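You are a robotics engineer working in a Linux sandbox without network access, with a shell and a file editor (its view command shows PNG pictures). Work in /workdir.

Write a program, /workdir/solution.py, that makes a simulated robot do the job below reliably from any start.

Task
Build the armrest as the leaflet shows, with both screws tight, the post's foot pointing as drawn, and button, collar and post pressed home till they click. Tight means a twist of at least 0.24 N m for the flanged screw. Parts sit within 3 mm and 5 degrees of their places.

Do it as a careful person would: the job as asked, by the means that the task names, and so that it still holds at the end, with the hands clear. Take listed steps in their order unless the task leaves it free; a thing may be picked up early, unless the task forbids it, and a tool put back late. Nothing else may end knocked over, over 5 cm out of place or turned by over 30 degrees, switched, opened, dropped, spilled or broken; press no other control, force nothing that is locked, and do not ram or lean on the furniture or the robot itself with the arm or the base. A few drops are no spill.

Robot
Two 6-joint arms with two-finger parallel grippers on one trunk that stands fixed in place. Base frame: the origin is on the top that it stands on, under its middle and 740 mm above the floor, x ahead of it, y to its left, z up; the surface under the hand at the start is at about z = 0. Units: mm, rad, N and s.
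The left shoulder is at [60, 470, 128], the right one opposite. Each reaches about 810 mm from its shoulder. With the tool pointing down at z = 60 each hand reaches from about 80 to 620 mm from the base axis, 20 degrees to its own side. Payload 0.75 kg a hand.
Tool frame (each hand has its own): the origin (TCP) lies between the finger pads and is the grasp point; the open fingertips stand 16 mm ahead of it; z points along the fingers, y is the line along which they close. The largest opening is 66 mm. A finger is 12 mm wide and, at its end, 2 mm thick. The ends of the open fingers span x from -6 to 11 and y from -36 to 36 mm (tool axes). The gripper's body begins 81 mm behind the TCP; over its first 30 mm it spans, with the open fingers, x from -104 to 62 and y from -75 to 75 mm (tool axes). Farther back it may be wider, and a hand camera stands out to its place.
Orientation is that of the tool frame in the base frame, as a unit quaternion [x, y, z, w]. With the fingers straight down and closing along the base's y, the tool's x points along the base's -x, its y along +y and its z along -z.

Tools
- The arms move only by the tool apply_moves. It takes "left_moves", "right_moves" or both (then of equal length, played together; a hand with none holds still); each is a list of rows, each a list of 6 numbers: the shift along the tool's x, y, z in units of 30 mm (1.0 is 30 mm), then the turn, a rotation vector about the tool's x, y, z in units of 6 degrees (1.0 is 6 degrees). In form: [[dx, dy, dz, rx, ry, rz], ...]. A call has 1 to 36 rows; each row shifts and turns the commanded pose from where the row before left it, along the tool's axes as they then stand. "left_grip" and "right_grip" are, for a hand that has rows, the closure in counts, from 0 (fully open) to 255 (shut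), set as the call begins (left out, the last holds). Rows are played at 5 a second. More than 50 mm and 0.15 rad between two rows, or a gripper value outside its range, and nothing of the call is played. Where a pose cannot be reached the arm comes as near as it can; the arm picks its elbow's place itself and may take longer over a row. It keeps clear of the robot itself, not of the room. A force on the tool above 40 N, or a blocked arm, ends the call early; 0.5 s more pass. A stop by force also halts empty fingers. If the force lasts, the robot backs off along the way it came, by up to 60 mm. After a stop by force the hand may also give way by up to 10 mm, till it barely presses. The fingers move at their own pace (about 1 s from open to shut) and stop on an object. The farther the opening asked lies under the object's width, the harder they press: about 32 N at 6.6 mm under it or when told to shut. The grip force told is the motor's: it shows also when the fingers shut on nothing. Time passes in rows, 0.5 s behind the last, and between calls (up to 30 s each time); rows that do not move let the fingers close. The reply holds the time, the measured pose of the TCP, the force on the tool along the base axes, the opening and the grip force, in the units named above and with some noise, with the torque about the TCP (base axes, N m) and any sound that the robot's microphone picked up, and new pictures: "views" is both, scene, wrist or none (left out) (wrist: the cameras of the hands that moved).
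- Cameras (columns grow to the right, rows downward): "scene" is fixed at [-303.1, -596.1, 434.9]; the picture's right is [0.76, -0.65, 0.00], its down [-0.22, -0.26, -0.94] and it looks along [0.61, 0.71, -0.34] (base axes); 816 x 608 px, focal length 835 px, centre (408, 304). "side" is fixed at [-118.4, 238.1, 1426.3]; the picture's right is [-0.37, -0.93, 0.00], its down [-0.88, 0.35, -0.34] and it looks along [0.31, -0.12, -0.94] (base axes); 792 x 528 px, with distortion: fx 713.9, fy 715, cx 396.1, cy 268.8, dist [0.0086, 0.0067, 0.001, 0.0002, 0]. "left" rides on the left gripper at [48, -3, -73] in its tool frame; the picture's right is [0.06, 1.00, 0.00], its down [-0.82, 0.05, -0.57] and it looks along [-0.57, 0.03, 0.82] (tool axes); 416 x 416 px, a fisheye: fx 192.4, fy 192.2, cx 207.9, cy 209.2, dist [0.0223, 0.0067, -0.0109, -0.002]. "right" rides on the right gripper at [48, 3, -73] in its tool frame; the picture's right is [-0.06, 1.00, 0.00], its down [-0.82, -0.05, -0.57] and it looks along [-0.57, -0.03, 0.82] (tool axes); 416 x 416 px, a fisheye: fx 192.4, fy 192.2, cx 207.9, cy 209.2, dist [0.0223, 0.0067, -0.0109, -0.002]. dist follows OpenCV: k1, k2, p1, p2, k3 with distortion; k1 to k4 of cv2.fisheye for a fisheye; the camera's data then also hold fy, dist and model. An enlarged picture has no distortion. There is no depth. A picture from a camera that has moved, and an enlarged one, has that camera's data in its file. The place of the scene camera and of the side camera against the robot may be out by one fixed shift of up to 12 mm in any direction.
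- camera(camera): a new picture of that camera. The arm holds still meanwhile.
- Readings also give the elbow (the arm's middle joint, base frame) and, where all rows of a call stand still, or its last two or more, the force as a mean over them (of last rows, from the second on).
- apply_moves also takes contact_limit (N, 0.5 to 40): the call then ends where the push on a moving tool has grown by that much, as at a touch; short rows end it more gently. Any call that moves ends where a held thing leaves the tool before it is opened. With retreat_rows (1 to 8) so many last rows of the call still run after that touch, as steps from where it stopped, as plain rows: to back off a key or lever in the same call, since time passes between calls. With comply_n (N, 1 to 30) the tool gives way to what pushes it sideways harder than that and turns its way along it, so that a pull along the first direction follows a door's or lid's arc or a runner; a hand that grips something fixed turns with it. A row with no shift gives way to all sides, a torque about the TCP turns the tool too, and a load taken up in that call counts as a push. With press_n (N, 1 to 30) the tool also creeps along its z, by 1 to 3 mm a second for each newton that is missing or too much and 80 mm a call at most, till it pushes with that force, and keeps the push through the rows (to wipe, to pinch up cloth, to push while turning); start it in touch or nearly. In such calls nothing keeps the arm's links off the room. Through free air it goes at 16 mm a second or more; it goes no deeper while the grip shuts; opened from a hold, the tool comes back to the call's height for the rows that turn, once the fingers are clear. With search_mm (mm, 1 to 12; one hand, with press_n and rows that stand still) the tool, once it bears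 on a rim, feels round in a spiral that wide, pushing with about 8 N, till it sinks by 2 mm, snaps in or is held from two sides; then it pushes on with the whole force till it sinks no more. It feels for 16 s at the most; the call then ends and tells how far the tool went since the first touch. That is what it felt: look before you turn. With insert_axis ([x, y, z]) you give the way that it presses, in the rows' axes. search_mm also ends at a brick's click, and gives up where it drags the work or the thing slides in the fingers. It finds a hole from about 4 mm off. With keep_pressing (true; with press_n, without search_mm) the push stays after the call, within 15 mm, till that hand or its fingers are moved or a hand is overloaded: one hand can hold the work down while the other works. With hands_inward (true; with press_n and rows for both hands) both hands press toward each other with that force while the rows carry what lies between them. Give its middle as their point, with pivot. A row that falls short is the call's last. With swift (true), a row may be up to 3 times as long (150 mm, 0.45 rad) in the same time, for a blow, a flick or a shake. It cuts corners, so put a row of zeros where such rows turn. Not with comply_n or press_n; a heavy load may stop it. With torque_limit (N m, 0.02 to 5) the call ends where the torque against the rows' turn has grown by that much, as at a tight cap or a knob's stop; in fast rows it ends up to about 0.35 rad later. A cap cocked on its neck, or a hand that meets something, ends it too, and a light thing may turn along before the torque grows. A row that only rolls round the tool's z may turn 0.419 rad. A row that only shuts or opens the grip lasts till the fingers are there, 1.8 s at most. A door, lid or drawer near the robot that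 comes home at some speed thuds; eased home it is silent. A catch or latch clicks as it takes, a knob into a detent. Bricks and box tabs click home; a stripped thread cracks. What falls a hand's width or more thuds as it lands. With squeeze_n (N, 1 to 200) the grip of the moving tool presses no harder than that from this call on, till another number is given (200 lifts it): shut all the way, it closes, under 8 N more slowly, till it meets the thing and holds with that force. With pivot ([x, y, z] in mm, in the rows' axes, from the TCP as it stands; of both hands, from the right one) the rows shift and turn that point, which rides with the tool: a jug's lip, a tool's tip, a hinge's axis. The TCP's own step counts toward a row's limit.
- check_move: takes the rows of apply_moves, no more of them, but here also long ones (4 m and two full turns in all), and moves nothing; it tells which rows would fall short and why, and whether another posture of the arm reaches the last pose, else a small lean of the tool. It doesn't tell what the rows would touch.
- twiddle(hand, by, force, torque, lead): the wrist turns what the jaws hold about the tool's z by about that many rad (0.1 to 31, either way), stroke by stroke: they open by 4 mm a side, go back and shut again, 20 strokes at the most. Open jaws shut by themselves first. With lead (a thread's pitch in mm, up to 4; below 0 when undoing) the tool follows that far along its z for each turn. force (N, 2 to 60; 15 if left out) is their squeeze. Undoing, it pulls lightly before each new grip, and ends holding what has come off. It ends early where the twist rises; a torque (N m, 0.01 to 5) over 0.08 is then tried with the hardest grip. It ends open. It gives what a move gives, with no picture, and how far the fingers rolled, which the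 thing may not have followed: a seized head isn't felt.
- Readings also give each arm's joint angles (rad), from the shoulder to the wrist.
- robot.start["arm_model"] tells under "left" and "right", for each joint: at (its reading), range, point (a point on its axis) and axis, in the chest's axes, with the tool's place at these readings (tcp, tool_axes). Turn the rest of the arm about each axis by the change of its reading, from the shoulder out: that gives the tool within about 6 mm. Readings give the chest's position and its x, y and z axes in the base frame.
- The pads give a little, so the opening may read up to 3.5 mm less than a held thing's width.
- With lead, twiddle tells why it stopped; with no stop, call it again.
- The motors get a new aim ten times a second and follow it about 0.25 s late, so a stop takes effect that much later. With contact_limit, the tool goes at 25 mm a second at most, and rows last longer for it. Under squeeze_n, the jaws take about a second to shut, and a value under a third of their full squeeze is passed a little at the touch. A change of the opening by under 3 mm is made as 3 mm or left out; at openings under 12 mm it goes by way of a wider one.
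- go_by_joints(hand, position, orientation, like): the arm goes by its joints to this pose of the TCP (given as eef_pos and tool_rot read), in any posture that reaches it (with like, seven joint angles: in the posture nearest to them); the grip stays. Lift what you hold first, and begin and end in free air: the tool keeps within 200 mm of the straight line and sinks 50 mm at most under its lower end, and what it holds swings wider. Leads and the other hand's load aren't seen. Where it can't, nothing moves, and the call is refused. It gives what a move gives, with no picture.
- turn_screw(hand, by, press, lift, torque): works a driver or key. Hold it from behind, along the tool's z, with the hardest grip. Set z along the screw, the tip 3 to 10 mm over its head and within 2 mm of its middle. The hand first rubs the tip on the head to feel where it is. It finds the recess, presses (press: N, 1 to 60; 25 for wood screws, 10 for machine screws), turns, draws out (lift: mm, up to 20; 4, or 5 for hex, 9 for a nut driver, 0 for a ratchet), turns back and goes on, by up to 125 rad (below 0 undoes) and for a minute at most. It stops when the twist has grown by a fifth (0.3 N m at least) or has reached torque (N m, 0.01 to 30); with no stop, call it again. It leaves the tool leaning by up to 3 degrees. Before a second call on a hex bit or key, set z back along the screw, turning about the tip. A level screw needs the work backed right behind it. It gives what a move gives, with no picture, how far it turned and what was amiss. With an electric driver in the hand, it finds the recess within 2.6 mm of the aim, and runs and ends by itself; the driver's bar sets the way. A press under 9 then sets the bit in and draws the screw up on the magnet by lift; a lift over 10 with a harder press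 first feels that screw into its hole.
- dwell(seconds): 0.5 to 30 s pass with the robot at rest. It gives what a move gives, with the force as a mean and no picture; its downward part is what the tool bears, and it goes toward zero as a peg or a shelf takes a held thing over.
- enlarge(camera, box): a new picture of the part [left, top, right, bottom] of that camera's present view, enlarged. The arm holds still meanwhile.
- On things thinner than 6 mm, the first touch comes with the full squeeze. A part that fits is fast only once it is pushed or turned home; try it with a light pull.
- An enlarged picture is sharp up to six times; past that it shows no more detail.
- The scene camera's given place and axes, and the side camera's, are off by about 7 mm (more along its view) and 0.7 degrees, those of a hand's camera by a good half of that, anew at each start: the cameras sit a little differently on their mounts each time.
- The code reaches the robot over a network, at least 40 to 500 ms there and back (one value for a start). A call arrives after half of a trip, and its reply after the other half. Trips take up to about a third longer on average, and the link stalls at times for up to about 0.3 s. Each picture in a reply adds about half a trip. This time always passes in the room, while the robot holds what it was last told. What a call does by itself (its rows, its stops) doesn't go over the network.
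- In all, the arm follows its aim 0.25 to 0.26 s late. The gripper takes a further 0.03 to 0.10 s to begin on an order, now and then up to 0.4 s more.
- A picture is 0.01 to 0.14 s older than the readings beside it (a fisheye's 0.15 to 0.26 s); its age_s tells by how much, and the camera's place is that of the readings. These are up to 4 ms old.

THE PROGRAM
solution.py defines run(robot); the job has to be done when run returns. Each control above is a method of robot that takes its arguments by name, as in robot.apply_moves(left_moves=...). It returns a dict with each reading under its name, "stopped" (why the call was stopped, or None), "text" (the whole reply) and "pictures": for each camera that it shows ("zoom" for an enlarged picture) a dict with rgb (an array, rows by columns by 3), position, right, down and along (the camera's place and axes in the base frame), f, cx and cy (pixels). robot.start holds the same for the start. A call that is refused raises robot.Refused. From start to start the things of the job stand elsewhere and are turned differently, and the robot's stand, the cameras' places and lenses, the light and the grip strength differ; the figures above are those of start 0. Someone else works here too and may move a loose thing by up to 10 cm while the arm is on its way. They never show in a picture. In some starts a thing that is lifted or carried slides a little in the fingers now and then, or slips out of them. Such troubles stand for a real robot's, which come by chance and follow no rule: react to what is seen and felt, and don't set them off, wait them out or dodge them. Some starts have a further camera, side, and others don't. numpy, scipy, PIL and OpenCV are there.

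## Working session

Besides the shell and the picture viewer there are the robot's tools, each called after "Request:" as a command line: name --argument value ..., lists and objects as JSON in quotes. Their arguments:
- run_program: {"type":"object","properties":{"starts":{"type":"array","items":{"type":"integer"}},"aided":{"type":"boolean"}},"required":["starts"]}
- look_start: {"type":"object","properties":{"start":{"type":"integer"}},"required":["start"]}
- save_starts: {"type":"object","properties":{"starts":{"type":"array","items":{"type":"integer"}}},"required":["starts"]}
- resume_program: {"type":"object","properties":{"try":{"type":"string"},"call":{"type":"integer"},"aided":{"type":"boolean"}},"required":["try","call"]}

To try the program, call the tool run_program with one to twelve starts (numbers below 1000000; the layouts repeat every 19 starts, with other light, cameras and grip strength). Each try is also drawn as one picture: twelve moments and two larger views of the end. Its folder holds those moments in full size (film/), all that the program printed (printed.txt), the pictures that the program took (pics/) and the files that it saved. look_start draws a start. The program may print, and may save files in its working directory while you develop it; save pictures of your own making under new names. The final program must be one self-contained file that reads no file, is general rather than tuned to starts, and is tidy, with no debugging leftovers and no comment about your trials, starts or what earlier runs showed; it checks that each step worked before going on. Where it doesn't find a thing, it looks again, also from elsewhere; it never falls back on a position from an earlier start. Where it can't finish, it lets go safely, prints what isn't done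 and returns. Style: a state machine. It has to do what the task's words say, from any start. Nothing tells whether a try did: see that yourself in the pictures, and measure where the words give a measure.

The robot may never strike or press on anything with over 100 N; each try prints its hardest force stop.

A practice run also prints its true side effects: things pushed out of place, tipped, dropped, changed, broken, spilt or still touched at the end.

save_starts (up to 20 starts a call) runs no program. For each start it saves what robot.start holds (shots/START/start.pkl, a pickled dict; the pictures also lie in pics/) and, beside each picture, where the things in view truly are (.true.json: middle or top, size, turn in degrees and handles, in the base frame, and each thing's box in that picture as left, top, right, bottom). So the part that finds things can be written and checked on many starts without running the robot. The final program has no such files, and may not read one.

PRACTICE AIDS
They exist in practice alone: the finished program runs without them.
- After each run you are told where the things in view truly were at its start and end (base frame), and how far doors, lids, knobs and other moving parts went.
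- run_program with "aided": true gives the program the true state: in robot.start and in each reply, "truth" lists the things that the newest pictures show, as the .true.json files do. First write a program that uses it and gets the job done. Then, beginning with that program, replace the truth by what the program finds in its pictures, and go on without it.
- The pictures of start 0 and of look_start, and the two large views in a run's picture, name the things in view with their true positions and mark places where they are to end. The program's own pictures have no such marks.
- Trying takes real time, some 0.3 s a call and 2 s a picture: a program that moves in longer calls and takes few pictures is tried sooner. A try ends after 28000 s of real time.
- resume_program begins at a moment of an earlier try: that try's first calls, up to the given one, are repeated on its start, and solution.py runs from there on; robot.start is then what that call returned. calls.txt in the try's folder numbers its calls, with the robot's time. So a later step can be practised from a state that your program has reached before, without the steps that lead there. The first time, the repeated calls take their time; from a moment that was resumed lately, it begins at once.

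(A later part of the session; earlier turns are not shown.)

```bash
cd /workdir; cat runs/007*/printed.txt
```

```text
mount 0.9823008849557522 0.22291277344098878 [ 8.7  -0.92 -4.79 -0.52 -0.12  0.04]
right 0 arrive [-0.07 -0.07 -4.03 -0.62  0.02  0.08] share 0.94 1944 0.48 innov [-0.98 -7.06  2.2  -0.94  1.84 -3.01] rest [ 0.   -0.    0.01 -0.    0.01 -0.  ] cpu 0.2
mount 1.0 0.144551192257072 [ 8.68 -0.94 -4.91 -0.55 -0.16 -0.04]
right 1 arrive [-0.35 -1.65  2.61  0.46 -0.43  0.02] share 0.90 1998 0.50 innov [-0.67  2.07  0.33  0.19 -0.38  0.06] rest [-0.01  0.04 -0.02  0.01 -0.01 -0.01] cpu 0.2
right 2 arrive [1.27 2.02 0.86 0.51 0.41 0.15] share 0.88 1808 0.39 innov [ 1.36 -0.53 -0.88  0.19  0.19  0.1 ] rest [ 0.11 -0.05 -0.25  0.01 -0.    0.03] cpu 0.1
right 3 arrive [ 0.24 -0.94 -1.74 -0.78 -0.36 -0.41] share 0.91 1338 0.36 innov [-1.34  0.63  0.97  0.1   0.11  0.03] rest [-0.23  0.19  0.36  0.05  0.06  0.01] cpu 0.1
    settle [[-0.3, 1.0, 0.9], [-0.4, 0.5, 0.4], [1.2, -0.2, 0.3], [-0.8, 0.9, 0.2], [0.0, 0.4, 0.2], [-0.1, -0.1, -0.0], [-0.3, -0.3, -0.1], [-0.6, -1.5, -0.2]]
right 4 arrive [-1.    0.44 -2.74  0.36  0.09  0.01] share 0.89 1459 0.43 innov [ 0.2  -0.77 -0.2   0.14  0.01  0.08] rest [ 0.07 -0.19 -0.06  0.04  0.    0.06] cpu 0.1
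    settle [[1.0, -0.7, -0.2], [1.5, -1.3, -0.4], [-0.4, -0.3, -0.4]]
right 5 arrive [ 0.25 -0.51  2.49  0.18 -0.45  0.55] share 0.91 1957 0.41 innov [-0.46  0.62  0.14 -0.07  0.07  0.05] rest [-0.24  0.22  0.09 -0.02  0.05  0.05] cpu 0.1
    settle [[-1.3, -0.7, -0.2], [-0.4, -0.2, 0.7], [0.4, 0.7, 1.2], [0.0, -0.5, 0.6], [-0.1, -0.9, 0.6], [-0.4, -0.1, 1.0], [-0.3, 0.1, 1.1], [-0.5, 0.1, 1.1]]
right 6 arrive [-0.85  1.61  1.06  0.11  0.42  0.12] share 0.91 1615 0.42 innov [0.39 0.13 0.31 0.12 0.1  0.05] rest [0.1  0.06 0.22 0.06 0.04 0.03] cpu 0.1
    settle [[0.2, -1.6, -0.3], [-0.4, 1.7, 0.5], [0.3, 0.2, 0.4]]
right 7 arrive [ 2.65  0.77 -1.36  0.33 -0.21 -0.27] share 0.92 1637 0.41 innov [-0.1  -0.13 -0.27 -0.06  0.02  0.04] rest [-0.07 -0.06 -0.14 -0.03  0.02  0.04] cpu 0.1
    settle [[-0.2, 1.7, -1.4], [-0.1, -0.1, -1.5]]
x [-0.16 -0.13 -0.07  0.84  1.78  2.7  -0.01  0.02 -0.02] [ 5.67 -1.93  0.68] 0.06471356223330714 [ 3.23 -0.14 -0.08] [-0.17  0.1   0.17]
mount 0.9916666666666667 0.2505079438286868 [-0.26 -0.97 -1.52  0.06 -0.41  0.54]
left 0 arrive [-0.34 -3.35  0.17  0.42 -0.33 -0.09] share 0.91 1751 0.50 innov [-4.29 -1.54  0.71 -1.48  0.33 -0.55] rest [-0.  0. -0. -0.  0. -0.] cpu 0.3
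mount 0.9833333333333333 0.16760685516482038 [-0.29 -1.03 -1.39 -0.09 -0.37  0.47]
left 1 arrive [-0.93  2.99 -1.5   0.01 -0.33  0.07] share 0.87 2024 0.53 innov [-1.27 -3.06  0.11  0.25 -0.38  0.07] rest [-0.04 -0.07 -0.03  0.01 -0.01  0.02] cpu 0.3
left 2 arrive [ 2.16 -3.77  1.27 -0.78  0.31  0.26] share 0.83 1565 0.46 innov [ 0.91  1.4  -0.72 -0.12 -0.04  0.06] rest [ 0.14  0.14 -0.19  0.01 -0.02  0.04] cpu 0.1
left 3 arrive [ 1.94  0.15 -0.8   0.59 -0.68 -0.26] share 0.87 1579 0.48 innov [-1.46 -0.24  0.21 -0.03  0.02 -0.01] rest [-0.26 -0.03  0.07 -0.01  0.03  0.01] cpu 0.1
    settle [[0.9, -0.6, -0.4], [-0.8, 1.3, -0.6], [0.1, -0.9, -1.1], [1.2, 0.0, -0.9], [-1.5, -0.4, -1.1], [0.7, 0.7, -1.1], [-0.2, -0.0, -1.0], [-0.6, -0.3, -1.1]]
left 4 arrive [-1.88  1.71 -2.38  0.17  0.35 -0.2 ] share 0.84 1471 0.51 innov [ 0.11  0.89 -0.42  0.    0.02  0.11] rest [ 0.05  0.27 -0.23  0.03 -0.    0.08] cpu 0.1
    settle [[0.9, 0.9, 0.8], [-0.4, -0.2, -1.1], [-0.0, -0.3, -1.2]]
left 5 arrive [-0.69 -0.59  3.   -0.54 -0.06  0.34] share 0.88 1840 0.50 innov [-0.05 -0.63  0.19 -0.05 -0.04 -0.06] rest [-0.04 -0.2   0.09 -0.03 -0.   -0.04] cpu 0.1
    settle [[-0.3, 1.5, -1.8], [0.2, -0.4, 0.9], [-0.3, -0.6, 1.2], [0.5, -0.3, 1.5], [0.4, -0.2, 2.0], [0.2, 2.1, 1.4], [-0.6, -0.9, 2.2], [0.3, -1.1, 0.1]]
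left 6 arrive [ 0.99 -2.42  3.58  0.04 -0.09  0.6 ] share 0.87 1348 0.46 innov [ 1.38  0.54 -0.14  0.19  0.04 -0.02] rest [ 0.35  0.06 -0.19  0.08  0.01 -0.02] cpu 0.1
    settle [[-0.4, 0.0, -1.0]]
left 7 arrive [ 0.76 -2.04  1.27 -0.6   0.01  0.23] share 0.86 1368 0.48 innov [-0.04 -0.17  0.08  0.03 -0.02  0.07] rest [ 0.02 -0.09  0.02  0.03 -0.01  0.05] cpu 0.1
    settle [[0.1, -0.2, -1.3]]
x [ 0.18 -0.05  0.27 -0.93 -1.05  0.82  0.03 -0.01  0.08] [-1.23 -0.22  1.16] 0.1922764401684252 [ 3.48  0.09 -0.35] [ 0.19 -0.15  0.05]
real 204.6511070728302
mount 0.9609375 0.23113642434861345 [-4.27  0.42  8.44 -0.25 -0.01 -0.38]
right 0 arrive [ 2.49  2.71 -3.98  0.25 -0.28  0.02] share 0.93 1927 0.47 innov [-4.97  1.86 -0.84  0.39 -0.41 -0.27] rest [-0.01 -0.   -0.    0.   -0.   -0.  ] cpu 0.3
mount 0.9917355371900827 0.16566361143576677 [-4.37  0.44  8.62 -0.31 -0.04 -0.43]
right 1 arrive [-2.2  -2.8   0.72 -0.44 -0.07  0.06] share 0.83 1887 0.48 innov [-0.6   3.31 -0.28  0.12 -0.43  0.04] rest [ 0.03  0.1  -0.1   0.02 -0.02 -0.01] cpu 0.3
right 2 arrive [1.03 1.71 2.77 0.51 0.05 0.38] share 0.90 1873 0.44 innov [ 2.28 -0.13  0.21  0.26  0.14  0.01] rest [ 0.23 -0.15  0.14  0.01  0.   -0.  ] cpu 0.1
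right 3 arrive [ 2.75 -2.67 -3.22 -0.9  -0.28 -0.35] share 0.92 1414 0.39 innov [-0.72  0.1   0.08  0.03 -0.02 -0.  ] rest [-0.15 -0.01  0.05  0.01  0.   -0.  ] cpu 0.1
    settle [[-1.2, 0.4, 0.9], [-0.6, 0.2, 0.6], [0.2, -0.2, 0.8], [0.4, 0.3, 0.8], [0.5, 0.3, 0.8], [0.0, -0.6, 1.0], [0.7, 0.6, 1.3], [0.5, 1.3, 1.2]]
right 4 arrive [-3.88 -4.42 -6.52 -1.22  1.07 -0.01] share 0.88 1502 0.43 innov [ 0.32 -0.95  0.04  0.12 -0.    0.02] rest [ 0.12 -0.26  0.07  0.02 -0.01  0.01] cpu 0.1
    settle [[-0.2, -1.1, 0.7], [-0.5, -0.5, 0.8], [0.5, 1.1, 1.3], [0.5, 0.2, 1.3], [0.5, -0.5, 0.9], [-0.1, -0.2, 1.1]]
right 5 arrive [-0.6   1.37  3.94  1.28  0.07  0.01] share 0.85 1760 0.44 innov [ 0.29  0.29 -0.    0.03 -0.06 -0.07] rest [ 0.13  0.07 -0.02  0.01 -0.03 -0.05] cpu 0.1
    settle [[-0.7, -1.3, -0.1], [-0.4, -0.2, 0.4]]
right 6 arrive [ 1.49  2.02  0.75 -0.13 -0.56  0.06] share 0.88 1537 0.43 innov [ 0.65 -0.52 -0.26 -0.04 -0.02 -0.04] rest [ 0.19 -0.1  -0.24 -0.02 -0.02 -0.03] cpu 0.1
    settle [[-0.8, -0.6, -0.5], [0.2, 1.7, 0.2], [0.1, 0.5, 0.3], [0.1, 0.4, 0.2]]
right 7 arrive [-1.39 -1.73  0.16  0.05  0.4  -0.32] share 0.89 1732 0.42 innov [ 0.31  0.25  0.1   0.04 -0.07  0.01] rest [ 0.26  0.12  0.04  0.02 -0.05  0.  ] cpu 0.1
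    settle [[1.2, 1.0, -0.0], [0.7, 0.7, -0.5], [1.1, 0.3, -0.6], [0.6, -0.6, -0.6], [0.0, -0.5, -0.9], [-0.2, -0.7, -2.2], [-0.3, -0.7, -2.3], [0.1, -0.0, -1.4]]
x [ 0.01  0.2  -0.07 -0.28 -0.54  0.11 -0.06 -0.05 -0.37] [-3.87  1.79 -0.03] -0.11322697841111318 [ 3.1  -0.26  0.05] [-0.19 -0.07  0.01]
mount 0.9918032786885246 0.14627073888283684 [ 0.07 -0.76  2.48  0.61 -0.11  0.38]
left 0 arrive [-1.43 -3.98  0.62  0.14 -0.44 -0.03] share 0.91 1691 0.43 innov [-7.89 -4.58  2.21 -4.32  1.41  4.56] rest [-0.    0.01 -0.01 -0.01  0.    0.  ] cpu 0.3
mount 0.9917355371900827 0.11594651683714845 [ 0.04 -0.8   2.61  0.54 -0.04  0.33]
left 1 arrive [-1.28  2.72  0.69  0.24 -0.1  -0.25] share 0.82 2005 0.46 innov [-0.37 -3.07  1.02  0.12 -0.1  -0.  ] rest [ 0.08 -0.12  0.03  0.    0.   -0.01] cpu 0.1
left 2 arrive [ 2.58 -1.1   0.37 -0.55  0.33  0.01] share 0.86 1595 0.46 innov [ 0.03  1.36 -1.03 -0.08 -0.08  0.01] rest [ 0.03  0.07 -0.34  0.01 -0.03  0.01] cpu 0.1
left 3 arrive [ 1.37 -1.31 -1.55  0.2  -0.33  0.24] share 0.85 1578 0.43 innov [-1.25 -0.49  0.55 -0.01  0.13 -0.09] rest [-0.24 -0.17  0.19 -0.    0.08 -0.04] cpu 0.1
    settle [[-0.7, 0.6, -1.0], [0.2, -0.5, -0.5], [0.3, -0.6, -0.4], [0.4, -0.6, -0.4], [0.2, -0.6, -0.5], [-1.4, 0.6, -0.4], [-0.7, -0.7, -0.3], [-0.3, -1.3, -0.2]]
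left 4 arrive [-2.47  4.18 -6.44  0.67  0.42 -0.55] share 0.81 1400 0.49 innov [ 0.26  0.19  0.08 -0.23 -0.04 -0.  ] rest [ 0.09 -0.01  0.09 -0.1  -0.01 -0.01] cpu 0.1
    settle [[0.3, -0.2, 0.3]]
left 5 arrive [-0.39  2.14  2.78 -0.49 -0.1   0.59] share 0.82 1713 0.44 innov [-0.94 -1.02 -0.03  0.05  0.04 -0.09] rest [-0.35 -0.38  0.02 -0.02  0.07 -0.08] cpu 0.1
    settle [[-1.4, 0.5, -0.7], [0.3, -0.9, 0.1], [0.3, 0.7, -0.5], [-1.3, 1.1, -0.4], [-1.0, -0.9, 0.5], [-0.7, -0.8, 0.6], [1.4, -0.2, 0.9], [-0.5, -0.2, 0.6]]
left 6 arrive [ 2.37 -3.24  0.18  0.45 -0.16 -0.09] share 0.89 1367 0.44 innov [ 0.64 -0.02  0.07 -0.    0.11  0.01] rest [ 0.18 -0.03  0.01 -0.01  0.04  0.01] cpu 0.1
    settle [[-0.8, 0.3, -1.4], [-0.3, -0.4, -0.4], [-0.1, -0.4, -0.3]]
left 7 arrive [ 0.11 -1.61  1.82 -0.64 -0.08  0.49] share 0.89 1409 0.44 innov [-0.74  0.13  0.05  0.08  0.06 -0.06] rest [-0.47  0.02  0.01  0.04  0.05 -0.05] cpu 0.1
    settle [[-0.4, -1.1, -1.0], [0.8, -0.4, -0.9], [-0.1, 1.1, -1.2], [0.5, 0.6, -1.1], [-0.0, -0.2, -0.9]]
x [ 0.49 -0.04 -0.19 -3.65 -2.12 -2.92  0.06  0.04  0.23] [-1.8   3.57  0.72] 0.5872001722801664 [ 3.34 -0.17 -0.19] [ 0.12 -0.06 -0.18]
real 165.97978401184082
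```

```bash
cd /workdir; ls; wc -l dev/*.py; nproc
```

```text
dev
pics
runs
shots
solution.py
start0
tmp
tools_montage.py
    8 dev/aid.py
   45 dev/basic.py
   63 dev/m_cell.py
  100 dev/m_geom.py
  293 dev/m_hand.py
   77 dev/m_kin.py
  145 dev/m_shapes.py
  324 dev/m_vision.py
   31 dev/mover.py
   73 dev/param.py
   36 dev/util.py
 1195 total
2
```

```bash
cd /workdir/dev; cat m_geom.py m_vision.py
```

```text
import math
import time

import cv2
import numpy as np
from scipy import ndimage, optimize
from scipy.spatial.transform import Rotation

# ---------------------------------------------------------------------------
# Poses: 4 x 4 matrices, millimetres
# ---------------------------------------------------------------------------
EX, EY, EZ = np.eye(3)
DOWN = np.diag([-1.0, 1.0, -1.0])


def vec(*values):
    return np.array(values, float)


def unit(v):
    v = np.asarray(v, float)
    return v / (np.linalg.norm(v, axis=-1, keepdims=True) + 1e-12)


def rot(rotvec):
    return cv2.Rodrigues(np.asarray(rotvec, float))[0]


def rotvec(R):
    return Rotation.from_matrix(R).as_rotvec()


def about(axis, degrees):
    return rot(unit(axis) * math.radians(degrees))


def pose(p=(0, 0, 0), R=None):
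    T = np.eye(4)
    T[:3, 3] = p
    if R is not None:
        T[:3, :3] = R
    return T


def inv(T):
    return pose(-T[:3, :3].T @ T[:3, 3], T[:3, :3].T)


def apply(T, points):
    return np.asarray(points, float) @ T[:3, :3].T + T[:3, 3]


def shifted(T, shift):
    return pose(T[:3, 3] + shift, T[:3, :3])


def nudged(T, twist):
    """T shifted by twist[:3] and turned about its own origin by twist[3:], in the outer axes."""
    return pose(T[:3, 3] + twist[:3], rot(twist[3:]) @ T[:3, :3])


def gap(A, B):
    """The twist that nudges B onto A."""
    return np.r_[A[:3, 3] - B[:3, 3], rotvec(A[:3, :3] @ B[:3, :3].T)]


def apart(A, B):
    """Distance (mm) and angle (degrees) between two poses."""
    d = gap(A, B)
    return np.linalg.norm(d[:3]), math.degrees(np.linalg.norm(d[3:]))


def angle(a, b):
    return math.degrees(math.acos(np.clip(unit(a) @ unit(b), -1, 1)))


def turn_onto(a, b):
    """The smallest rotation that takes direction a to direction b."""
    axis = np.cross(a, b)
    if np.linalg.norm(axis) < 1e-9:
        axis = np.cross(a, EX if abs(unit(a)[0]) < 0.9 else EY)
    return about(axis, angle(a, b))


def frame(z, y):
    """Axes with this z and with y as near to the given one as can be."""
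    z = unit(z)
    x = unit(np.cross(y, z))
    return np.c_[x, np.cross(z, x), z]


def heading(v):
    return math.degrees(math.atan2(v[1], v[0]))


def cross(a, b):
    """np.cross for rows of vectors, without its overhead."""
    return np.stack([a[..., 1] * b[..., 2] - a[..., 2] * b[..., 1],
                     a[..., 2] * b[..., 0] - a[..., 0] * b[..., 2],
                     a[..., 0] * b[..., 1] - a[..., 1] * b[..., 0]], -1)
from m_geom import *


# ---------------------------------------------------------------------------
# Pictures, shapes and fitting a shape's edges to pictures
# ---------------------------------------------------------------------------
class View:
    """A picture and its camera. `told` is the camera's pose as given, `T` the best estimate."""

    def __init__(self, picture):
        self.rgb = np.ascontiguousarray(picture["rgb"])
        self.height, self.width = self.rgb.shape[:2]
        axes = np.c_[picture["right"], picture["down"], picture["along"]]
        self.told = pose(picture["position"], Rotation.from_matrix(axes).as_matrix())
        self.T = self.told.copy()
        self.f = float(picture["f"])
        self.focal = vec(self.f, picture.get("fy", self.f))
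        self.centre = vec(picture["cx"], picture["cy"]) - 0.5
        self.model = picture.get("model")
        self.dist = picture.get("dist")
        self.smooth = cv2.GaussianBlur(self.rgb.astype(np.float32), (0, 0), 0.7)
        self.valid = np.ones((self.height, self.width), np.uint8)
        self._edge_maps = {}
        if self.model == "fisheye":
            rows, cols = np.mgrid[:self.height, :self.width]
            radius = np.hypot(cols - self.centre[0], rows - self.centre[1])
            self.valid[radius > 0.505 * self.width] = 0

    def bend(self, theta):
        k, t2 = self.dist, theta * theta
        return theta * (1 + t2 * (k[0] + t2 * (k[1] + t2 * (k[2] + t2 * k[3]))))

    def project(self, points):
        """Pixels of points; those behind the camera land far outside."""
        X = (np.asarray(points, float) - self.T[:3, 3]) @ self.T[:3, :3]
        if self.model == "fisheye":
            r = np.hypot(X[..., 0], X[..., 1]) + 1e-9
            theta = np.arctan2(r, X[..., 2])
            xy = X[..., :2] * (np.where(theta < 1.35, self.bend(theta), 10 * theta) / r)[..., None]
        else:
            xy = X[..., :2] / np.maximum(X[..., 2:], 1e-3)
            if self.model == "radial":
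                k1, k2, p1, p2, k3 = self.dist
                x, y = xy[..., 0], xy[..., 1]
                r2 = np.minimum(x * x + y * y, 2.0)
                scale = 1 + r2 * (k1 + r2 * (k2 + r2 * k3))
                xy = np.stack([x * scale + 2 * p1 * x * y + p2 * (r2 + 2 * x * x),
                               y * scale + p1 * (r2 + 2 * y * y) + 2 * p2 * x * y], -1)
        return xy * self.focal + self.centre

    def rays(self, pixels):
        """Unit directions of pixels."""
        xy = (np.asarray(pixels, float) - self.centre) / self.focal
        if self.model == "fisheye":
            r = np.linalg.norm(xy, axis=-1, keepdims=True) + 1e-9
            theta = np.minimum(r, 1.35)
            for _ in range(5):
                theta = np.minimum(theta + r - self.bend(theta), 1.35)
            X = np.concatenate([xy / r * np.sin(theta), np.cos(theta)], -1)
        else:
            X = unit(np.concatenate([xy, np.ones_like(xy[..., :1])], -1))
        return X @ self.T[:3, :3].T

    def on_plane(self, pixels, height):
        d = self.rays(pixels)
        return self.T[:3, 3] + d * ((height - self.T[2, 3]) / np.minimum(d[..., 2:], -1e-3))

    def edge_maps(self, blur):
        """How much the picture looks like an edge, for each of eight directions of the normal."""
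        if blur not in self._edge_maps:
            gx, gy = (cv2.Sobel(self.smooth, cv2.CV_32F, *d) / 8 for d in ((1, 0), (0, 1)))
            xx, xy, yy = (gx * gx).sum(2), (gx * gy).sum(2), (gy * gy).sum(2)
            floor = (3.0 + 0.02 * self.smooth.mean(2)) ** 2
            maps = []
            for a in np.arange(8) * math.pi / 8:
                c, s = math.cos(a), math.sin(a)
                across = c * c * xx + 2 * c * s * xy + s * s * yy
                m = (np.maximum(2 * across - xx - yy, 0) / (xx + yy + floor)) ** 2 * self.valid
                m = cv2.GaussianBlur(m.astype(np.float32), (0, 0), blur)
                maps.append(m - cv2.blur(m, (int(8 * blur) | 1,) * 2) * 0.6)
            self._edge_maps[blur] = np.array(maps)
        return self._edge_maps[blur]

    def shows(self, pixels, margin=2):
        u, v = pixels[..., 0], pixels[..., 1]
        inside = (u >= margin) & (v >= margin) & (u <= self.width - 1 - margin) & (v <= self.height - 1 - margin)
        return inside & (self.valid[np.clip(v, 0, self.height - 1).astype(int), np.clip(u, 0, self.width - 1).astype(int)] > 0)


def sample(image, pixels):
    """Bilinear values of an image at a 2-d array of pixels."""
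    return cv2.remap(image, np.clip(pixels, -1e4, 1e4).astype(np.float32), None, cv2.INTER_LINEAR,
                     borderMode=cv2.BORDER_REPLICATE)


class Shape:
    """A rigid thing: points along its edges, and the boxes and cylinders that it fills."""

    def __init__(self, step=2.0):
        self.step = step
        self.rows = np.zeros((0, 13))      # point, tangent, the two faces' normals, weight
        self.limbs = []                    # upright cylinder walls: x, y, radius, z0, z1, weight
        self.boxes = []                    # middle, half sizes
        self.drums = []                    # x, y, radius, z0, z1

    def add(self, points, tangents, n1, n2, weight):
        parts = [np.broadcast_to(np.asarray(a, float), points.shape) for a in (points, tangents, n1, n2)]
        self.rows = np.r_[self.rows, np.c_[np.hstack(parts), np.full(len(points), weight)]]

    def line(self, a, b, n1, n2, trim=0.0, weight=1.0):
        a, b = vec(*a), vec(*b)
        length, t = np.linalg.norm(b - a), unit(b - a)
        count = max(1, round((length - 2 * trim) / self.step))
        along = trim + (np.arange(count) + 0.5) / count * (length - 2 * trim)
        self.add(a + along[:, None] * t, t, n1, n2, weight)

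    def ring(self, x, y, z, radius, up=1, out=1, weight=1.0, lean=0.0):
        """A level circle between a flat face (up or down) and a wall that faces out or in."""
        count = max(20, round(2 * math.pi * radius / self.step))
        a = (np.arange(count) + 0.5) * 2 * math.pi / count
        radial = np.c_[np.cos(a), np.sin(a), 0 * a]
        self.add(vec(x, y, z) + radius * radial, cross(EZ, radial), unit(up * EZ + lean * out * radial), out * radial, weight)

    def rectangle(self, x, y, z, a, b, up=1, out=1, trim=0.0, weight=1.0):
        """A level rectangle of half sizes a and b between a flat face and walls."""
        for s in (1, -1):
            self.line((x - a, y + s * b, z), (x + a, y + s * b, z), up * EZ, out * s * EY, trim, weight)
            self.line((x + s * a, y - b, z), (x + s * a, y + b, z), up * EZ, out * s * EX, trim, weight)

    def solid(self, x, y, z0, z1, a, b):
        self.boxes.append((vec(x, y, (z0 + z1) / 2), vec(a, b, (z1 - z0) / 2)))

    def block(self, x, y, z0, z1, a, b, trim=0.0, weight=1.0, foot=True, inset=0.0):
        self.solid(x, y, z0, z1, a, b)
        self.rectangle(x, y, z1, a, b, 1, 1, trim, weight)
        if foot:
            self.rectangle(x, y, z0, a, b, -1, 1, trim, weight)
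        for s in (1, -1):
            for t in (1, -1):
                cx, cy = x + s * (a - inset), y + t * (b - inset)
                self.line((cx, cy, z0), (cx, cy, z1), s * EX, t * EY, 0.5, weight)

    def drum(self, x, y, z0, z1, radius, weight=1.0):
        self.drums.append(vec(x, y, radius, z0, z1))
        if weight:
            self.limbs.append((x, y, radius, z0, z1, weight))

    def edges(self, eye):
        """Points, tangents, outward directions and weights of the edges that face the eye."""
        P, n1, n2 = self.rows[:, :3], self.rows[:, 6:9], self.rows[:, 9:12]
        sight = unit(eye - P)
        keep = np.maximum((sight * n1).sum(1), (sight * n2).sum(1)) > 0.06
        out = [np.c_[self.rows[keep, :6], (n1 + n2)[keep], self.rows[keep, 12]]]
        for x, y, radius, z0, z1, weight in self.limbs:
            far = math.hypot(eye[0] - x, eye[1] - y)
            if far > 1.5 * radius:
                count = max(3, round((z1 - z0) / self.step))
                z = z0 + (np.arange(count) + 0.5) / count * (z1 - z0)
                for side in (1, -1):
                    a = math.atan2(eye[1] - y, eye[0] - x) + side * math.acos(radius / far)
                    c, s = math.cos(a), math.sin(a)
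                    rows = np.tile(vec(x + radius * c, y + radius * s, 0, 0, 0, 1, c, s, 0, weight), (count, 1))
                    rows[:, 2] = z
                    out.append(rows)
        out = np.vstack(out)
        return out[:, :3], out[:, 3:6], out[:, 6:9], out[:, 9]

    def hides(self, eye, points, grow=-0.4):
        """Which points the shape hides from the eye (all in its own frame)."""
        d = points - eye
        d = np.where(np.abs(d) < 1e-9, 1e-9, d)
        hidden = np.zeros(len(points), bool)
        for middle, half in self.boxes:
            half = np.maximum(half + grow, 0.05)
            t0, t1 = (middle - half - eye) / d, (middle + half - eye) / d
            near, far = np.minimum(t0, t1).max(1), np.maximum(t0, t1).min(1)
            hidden |= (near < far) & (near < 1) & (far > 0)
        for x, y, radius, z0, z1 in self.drums:
            o = eye[:2] - (x, y)
            a, b = (d[:, :2] ** 2).sum(1), d[:, :2] @ o
            root = b * b - a * (o @ o - (radius + grow) ** 2)
            s = np.sqrt(np.maximum(root, 0))
            t0, t1 = (z0 - grow - eye[2]) / d[:, 2], (z1 + grow - eye[2]) / d[:, 2]
            near, far = np.maximum((-b - s) / a, np.minimum(t0, t1)), np.minimum((-b + s) / a, np.maximum(t0, t1))
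            hidden |= (root > 0) & (near < far) & (near < 1) & (far > 0)
        return hidden


def seen_edges(view, shape, T, others=(), margin=2):
    """The shape's edge points that the view shows, as points, tangents, outward directions, weights."""
    eye = view.T[:3, 3]
    own_eye = apply(inv(T), eye)
    P, tangent, outward, weight = shape.edges(own_eye)
    keep = view.shows(view.project(apply(T, P)), margin)
    keep[keep] = ~shape.hides(own_eye, P[keep] + 0.5 * outward[keep])
    for other, place, grow in others:
        back = inv(place)
        keep[keep] = ~other.hides(apply(back, eye), apply(back @ T, P[keep]), grow)
    return P[keep], tangent[keep], outward[keep], weight[keep]


def edge_normals(view, P, tangent, outward):
    """Pixels of edge points and the unit normals of the edges there."""
    u = view.project(P)
    t = unit(view.project(P + 0.1 * tangent) - u)
    n = np.c_[t[:, 1], -t[:, 0]]
    flip = ((view.project(P + 0.1 * outward) - u) * n).sum(1) < 0
    n[flip] *= -1
    return u, n


def edge_steps(view, u, n, reach, count=4):
    """The strongest colour steps along the normals, as offsets (px) and strengths."""
    offsets = np.arange(-math.ceil(reach) - 2, math.ceil(reach) + 3, 1.0)
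    line = u[:, None] + offsets[None, :, None] * n[:, None]
    t = np.c_[-n[:, 1], n[:, 0]][:, None]
    profile = sum(sample(view.smooth, line + s * t) for s in (-1.2, 0, 1.2)) / 3
    step = np.linalg.norm(profile[:, 2:] - profile[:, :-2], axis=2) / (2 + 0.012 * profile[:, 1:-1].mean(2))
    a, b, c = step[:, :-2], step[:, 1:-1], step[:, 2:]
    peak = (b >= a) & (b > c) & (b > 1.6) & view.shows(line[:, 2:-2], 1)
    where = offsets[2:-2] + 0.5 * (a - c) / np.minimum(a - 2 * b + c, -1e-6)
    strength = np.where(peak, b, 0)
    order = np.argsort(-strength, 1)[:, :count]
    strength = np.take_along_axis(strength, order, 1)
    return np.where(strength > 0, np.take_along_axis(where, order, 1), 1e3), strength


class Fit:
    """A fitted pose with its covariance, the share of edges that were found, and their number."""

    def __init__(self, T, cov=None, share=0.0, count=0, rms=9.0):
        self.T, self.share, self.count, self.rms = T, share, count, rms
        self.cov = np.eye(6) * 1e4 if cov is None else cov

    @property
    def p(self):
        return self.T[:3, 3]


def spread(shift, turn, axes=None):
    """Information matrix for standard deviations in mm and degrees along the given axes."""
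    axes = np.eye(3) if axes is None else axes
    info = np.zeros((6, 6))
    info[:3, :3] = axes @ np.diag(1 / (np.ones(3) * shift) ** 2) @ axes.T
    info[3:, 3:] = axes @ np.diag(1 / np.radians(np.ones(3) * turn) ** 2) @ axes.T
    return info


def pixel_jacobian(view, P, origin):
    """Change of the pixels of points per twist about the origin: N x 2 x 6."""
    u = view.project(P)
    J = np.stack([(view.project(P + 0.01 * e) - u) / 0.01 for e in np.eye(3)], -1)
    return np.concatenate([J, cross((P - origin)[:, None], J)], -1)


def fit_shape(views, shape, start, prior, others=(), reach=(8, 4, 2.5), centre=None):
    """Moves a shape from its start pose till its edges lie on the pictures' edges.

    `prior` is the information matrix of the pose about `centre` (by default the start)."""
    centre = start if centre is None else centre
    T, result = start.copy(), Fit(start)
    for radius in reach:
        data = []
        for view in views:
            P, tangent, outward, weight = seen_edges(view, shape, T, others)
            if len(P):
                u, n = edge_normals(view, apply(T, P), tangent @ T[:3, :3].T, outward @ T[:3, :3].T)
                data.append((view, P, u, n, weight) + edge_steps(view, u, n, radius))
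        if not data:
            return Fit(start)
        for scale in np.geomspace(radius, max(0.35 * radius, 1.1), 4):
            H, g = prior.copy(), prior @ gap(centre, T)
            residuals, weights = [], []
            for view, P, u, n, weight, offset, strength in data:
                W = apply(T, P)
                r = offset - ((view.project(W) - u) * n).sum(1)[:, None]
                trust = strength / (strength + 8)
                best = np.argmax(trust * np.exp(-0.5 * (r / scale) ** 2) - 1e-9 * np.abs(r), 1)[:, None]
                r, trust = np.take_along_axis(r, best, 1)[:, 0], np.take_along_axis(trust, best, 1)[:, 0]
                w = weight * trust * np.clip(1 - (r / (1.5 * scale)) ** 2, 0, 1) ** 2
                w = w * min(1.0, 120 / len(P)) / (0.45 * scale) ** 2
                J = np.einsum("ni,nij->nj", n, pixel_jacobian(view, W, T[:3, 3]))
                H += (J.T * w) @ J
                g += (J.T * w) @ np.where(w > 0, r, 0)
                residuals.append(r)
                weights.append(weight)
            T = nudged(T, np.linalg.solve(H, g))
        r, w = np.concatenate(residuals), np.concatenate(weights)
        good = np.abs(r) < 1.2
        result = Fit(T, np.linalg.inv(H), (w * good).sum() / w.sum(), int(good.sum()),
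                     float(np.sqrt(np.mean(r[good] ** 2))) if good.any() else 9.0)
    return result


def shift_scores(view, u, n, weight, reach, blur=1.5):
    """Mean edge likeness of edge points for every shift of the picture within the reach."""
    maps = np.pad(view.edge_maps(blur), ((0, 0), (reach, reach + 1), (reach, reach + 1)))
    bins = np.round(np.arctan2(n[:, 1], n[:, 0]) / (math.pi / 8)).astype(int) % 8
    size = 2 * reach + 1
    score = np.zeros((size, size), np.float32)
    for (col, row), k, w in zip(np.round(u).astype(int), bins, weight):
        score += w * maps[k, row:row + size, col:col + size]
    return score / max(weight.sum(), 1e-9)


def search_shape(view, shape, T, reach, others=(), turns=(0,), axis=None, blur=1.5, limit=500):
    """Coarse search: swings the shape round the camera and turns it about an axis through it."""
    eye, best = view.T[:3, 3], (-1.0, T)
    P, tangent, outward, weight = seen_edges(view, shape, T, others)
    if len(P) < 8:
        return best
    every = len(P) // limit + 1
    P, tangent, outward, weight = P[::every], tangent[::every], outward[::every], weight[::every]
    middle = apply(T, P).mean(0)
    for degrees in turns:
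        turned = pose(middle, about(middle - eye if axis is None else axis, degrees)) @ pose(-middle) @ T
        u, n = edge_normals(view, apply(turned, P), tangent @ turned[:3, :3].T, outward @ turned[:3, :3].T)
        keep = view.shows(u, 0)
        score = shift_scores(view, u[keep], n[keep], weight[keep], reach, blur) * keep.mean()
        row, col = np.unravel_index(np.argmax(score), score.shape)
        if score[row, col] > best[0]:
            moved = view.rays(view.project(middle) + (col - reach, row - reach))
            best = (float(score[row, col]), pose(eye, turn_onto(middle - eye, moved)) @ pose(-eye) @ turned)
    return best
```

```bash
cd /workdir/dev; cat m_kin.py m_shapes.py
```

```text
from m_geom import *


# ---------------------------------------------------------------------------
# Kinematics of one arm: waist, shoulder, elbow, forearm roll, wrist pitch, wrist roll
# ---------------------------------------------------------------------------
def rot_y(a):
    c, s = math.cos(a), math.sin(a)
    return np.array([[c, 0, s], [0, 1, 0], [-s, 0, c]])


def rot_z(a):
    c, s = math.cos(a), math.sin(a)
    return np.array([[c, -s, 0], [s, c, 0], [0, 0, 1]])


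def wrapped(a):
    return (a + math.pi) % (2 * math.pi) - math.pi


class Chain:
    """Joint angles are kept right-handed about the links, whichever way the motors count."""
    JOINTS = [0, 1, 3, 4, 5, 6]

    def __init__(self, model, chest):
        points = np.array(model["point"])
        mirror = np.sign(model["axis"][0][2])
        self.signs = vec(mirror, 1, 1, mirror, 1, mirror)
        self.limits = np.sort(np.array(model["range"])[self.JOINTS] * self.signs[:, None], 1)
        self.shoulder = points[1] + chest
        upper = points[3] - points[1]
        self.upper = np.linalg.norm(upper)
        self.fore = np.linalg.norm(points[5] - points[3])
        self.hand = np.linalg.norm(model["tcp"] - points[5])
        self.crank = math.atan2(math.hypot(upper[0], upper[1]), upper[2]) - model["at"][1]

    def links(self, q):
        """Elbow, wrist, the axes of all joints and the tool's pose."""
        base = rot_z(q[0])
        elbow = self.shoulder + self.upper * (base @ rot_y(q[1] + self.crank))[:, 2]
        fore = base @ rot_y(q[1] + q[2])
        wrist = elbow + self.fore * fore[:, 2]
        rolled = fore @ rot_z(q[3])
        R = rolled @ rot_y(q[4]) @ rot_z(q[5])
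        axes = np.array([EZ, base[:, 1], base[:, 1], fore[:, 2], rolled[:, 1], R[:, 2]])
        return elbow, wrist, axes, pose(wrist + self.hand * R[:, 2], R)

    def forward(self, q):
        return self.links(q)[3]

    def jacobian(self, q):
        elbow, wrist, axes, T = self.links(q)
        levers = T[:3, 3] - np.array([self.shoulder, self.shoulder, elbow, wrist, wrist, wrist])
        return np.c_[cross(axes, levers), axes].T

    def solutions(self, T, margin=0.0):
        """The elbow-up joint angles that give this pose."""
        d = T[:3, 3] - self.hand * T[:3, 2] - self.shoulder
        level, far = math.hypot(d[0], d[1]), np.linalg.norm(d)
        if not 120 < far < self.upper + self.fore - 0.5:
            return []
        line = math.atan2(level, d[2])
        lift = math.acos((self.upper ** 2 + far ** 2 - self.fore ** 2) / (2 * self.upper * far))
        drop = math.acos((self.fore ** 2 + far ** 2 - self.upper ** 2) / (2 * self.fore * far))
        waist, shoulder = math.atan2(d[1], d[0]), line - lift - self.crank
        M = (rot_z(waist) @ rot_y(line + drop)).T @ T[:3, :3]
        pitch = math.acos(np.clip(M[2, 2], -1, 1))
        found = []
        for s in (1, -1):
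            q = vec(waist, shoulder, line + drop - shoulder, math.atan2(s * M[1, 2], s * M[0, 2]),
                    s * pitch, math.atan2(s * M[2, 1], -s * M[2, 0]))
            if np.all(q > self.limits[:, 0] + margin) and np.all(q < self.limits[:, 1] - margin):
                found.append(q)
        return found

    def inverse(self, T, near, margin=0.0):
        return min(self.solutions(T, margin), key=lambda q: np.abs(q - near).sum(), default=None)
from m_vision import *


# ---------------------------------------------------------------------------
# What things look like. A part's frame has z = 0 at its underside as the leaflet draws it.
# The jig's frame lies on the bench under the pad's middle, its y along the pad.
# ---------------------------------------------------------------------------
STUD, STUD_TOP, PAD_TOP = 85.0, 50.0, 38.0
RACK, RACK_TOP, RACK_PITCH = (-125.0, -30.0), 18.0, 45.0
HOLDER, HOLDER_TOP = (70.0, -210.0), 50.0
BOSS, BOSS_TOP, FLANGE_TOP, TOWER_TOP = 53.0, 24.0, 8.0, 100.0


def add_board(shape, x, y, a, b):
    """A wooden board, screwed down at its corners."""
    shape.solid(x, y, 0, 11.8, a, b)
    shape.rectangle(x, y, 11.6, a - 0.1, b - 0.1, trim=2)
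    shape.rectangle(x, y, 0.2, a, b, up=-1, trim=2, weight=0.3)
    for s in (1, -1):
        for t in (1, -1):
            shape.ring(x + s * (a - 8), y + t * (b - 8), 12.1, 3.35, weight=0.6)


def add_stud(shape, x, y):
    shape.drum(x, y, PAD_TOP, STUD_TOP - 1.5, 6.35)
    shape.ring(x, y, STUD_TOP - 1.5, 6.35, lean=1)
    shape.ring(x, y, PAD_TOP, 6.35, up=-1, weight=0.5)
    shape.ring(x, y, STUD_TOP - 0.9, 3.0, out=-1)


def jig_shape():
    shape = Shape(3.0)
    add_board(shape, 0, 0, 65, 145)
    add_board(shape, *RACK, 20, 75)
    add_board(shape, *HOLDER, 30, 40)
    for s in (1, -1):
        for t in (1, -1):
            shape.block(s * 50.3, t * 70, 12, 27.8, 6.6, 14.7, trim=2, weight=0.7)
        shape.block(0, s * 128.1, 12, 27.8, 24.8, 6.9, trim=2, weight=0.7)
        add_stud(shape, 0, s * STUD)
    shape.solid(0, 0, 12, PAD_TOP, 42.5, 120)
    shape.block(*RACK, 12, RACK_TOP, 12, 62, trim=2, weight=0.7)
    for k, radius in ((1, 3.15), (0, 3.15), (-1, 6.05)):
        shape.ring(RACK[0], RACK[1] + k * RACK_PITCH, RACK_TOP, radius, out=-1)
    shape.block(*HOLDER, 12, HOLDER_TOP, 19.9, 29.9, trim=3, inset=0.8, weight=0.7)
    shape.solid(-10, 205, 0, 21.5, 90, 16)
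    return shape


def plate_shape():
    shape = Shape(2.0)
    shape.block(0, 0, 0, 4, 102, 24, trim=1)
    for s in (1, -1):
        shape.ring(s * STUD, 0, 4, 7.05, out=-1, weight=2)
    return shape


def sleeve_shape():
    shape = Shape(1.5)
    shape.block(0, 0, 0, FLANGE_TOP, 100, 21, trim=1)
    for s in (1, -1):
        shape.ring(s * STUD, 0, FLANGE_TOP, 7.05, out=-1, weight=2)
    shape.block(0, 0, FLANGE_TOP, TOWER_TOP, 25.6, 15.6, trim=2, inset=0.65, foot=False)
    shape.rectangle(0, 0, TOWER_TOP - 1.2, 20.6, 10.6, out=-1, weight=0.5)
    shape.drum(BOSS, 0, FLANGE_TOP, BOSS_TOP, 10)
    shape.ring(BOSS, 0, BOSS_TOP, 10)
    shape.ring(BOSS, 0, BOSS_TOP - 1, 6.2, out=-1)
    return shape


def screw_shape():
    shape = Shape(0.8)
    shape.drum(0, 0, 0, 12, 2.85, weight=0.5)
    shape.ring(0, 0, 0.3, 2.7, up=-1, weight=0.5)
    shape.drum(0, 0, 12, 13, 10, weight=0)
    shape.ring(0, 0, 12.5, 10, lean=0.2)
    shape.ring(0, 0, 12.3, 10, up=-1, weight=0.3)
    shape.drum(0, 0, 13, 16, 5.4, weight=0.3)
    shape.ring(0, 0, 13, 5.4, up=-1, weight=0.3)
    shape.ring(0, 0, 16, 5.4, lean=1, weight=0.3)
    return shape


def spring_shape():
    shape = Shape(0.8)
    shape.drum(0, 0, 0, 26, 5.4)
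    shape.ring(0, 0, 25.5, 5.4)
    shape.ring(0, 0, 0.5, 5.4, up=-1)
    return shape


def button_shape():
    shape = Shape(1.0)
    shape.drum(0, 0, 0, 20.5, 13.5)
    shape.ring(0, 0, 0, 13.5, up=-1)
    shape.ring(0, 0, 20.5, 13.5, lean=1)
    shape.ring(0, 0, 22, 12, weight=0.5)
    return shape


def collar_shape():
    shape = Shape(1.2)
    shape.block(0, 0, 0, 17, 29.2, 19.2, trim=3, inset=0.85)
    shape.rectangle(0, 0, 17, 22.6, 12.6, out=-1, weight=0.5)
    shape.rectangle(0, 0, 15, 20.5, 10.4, out=-1, weight=0.5)
    shape.boxes = []
    shape.solid(0, 0, 0, 14.5, 29.2, 19.2)
    return shape


def post_shape():
    shape = Shape(2.0)
    shape.block(0, 0, 2, 150, 20, 10, trim=2, foot=True)
    shape.block(0, 36.5, 150, 155, 24, 48.5, trim=1)
    return shape


def finger_shape(opening):
    """The edges of both fingertips as their own camera sees them, in the tool's frame."""
    shape = Shape(1.5)
    for s in (1, -1):
        near, inner, far = (vec(x, s * (opening / 2 + y), 16) for x, y in ((5.14, 1.54), (5.14, 0), (-5.14, 0)))
        shape.line(near, (12.14, s * (opening / 2 + 17.97), -20), -EZ, EX, trim=1.5)
        shape.line(far, (-21.7, s * (opening / 2 + 4.7), -30), -EZ, EX, trim=1.5)
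        shape.line(inner, far, -EZ, EX, trim=1, weight=2)
    return shape


FINGER_OUTLINE = np.array([(5.14, 0, 16), (5.14, 1.54, 16), (16, 26, -39), (22, 26, -41), (25, 30, -48), (24, 31, -56),
                           (16, 34, -62), (16, 34, -76), (-22, 7, -76), (-37, 7, -54), (-21.7, 4.7, -30), (-5.14, 0, 16)])


def hand_spheres(opening):
    """Balls (x, y, z, radius) that fill the fingers and the gripper, in the tool's frame."""
    balls = []
    for z in (15.5, 12, 8, 3, -3, -10, -19, -30, -42, -56, -70):
        back = min(16 - z, 62)
        inner, outer = 0.1 * back, 1.54 + 0.45 * back
        near, far, radius = 5.14 + 0.2 * back + 8 * (z < -35), -5.14 - 0.4 * back, 0.5 + 0.08 * back
        for x in (near - radius, (near + far) / 2, far + radius):
            for y in (inner + radius, outer - radius):
                balls += [(x, s * (opening / 2 + y), z, radius) for s in (1, -1)]
    balls += [(x, y, -96, 17) for x in (-24, 0, 24) for y in (-60, -30, 0, 30, 60)]
    balls += [(53, 0, -80, 15), (-55, 0, -130, 22), (-85, 0, -128, 30), (0, 0, -135, 32), (0, 0, -170, 32), (0, 0, -200, 34)]
    return np.array(balls)
```

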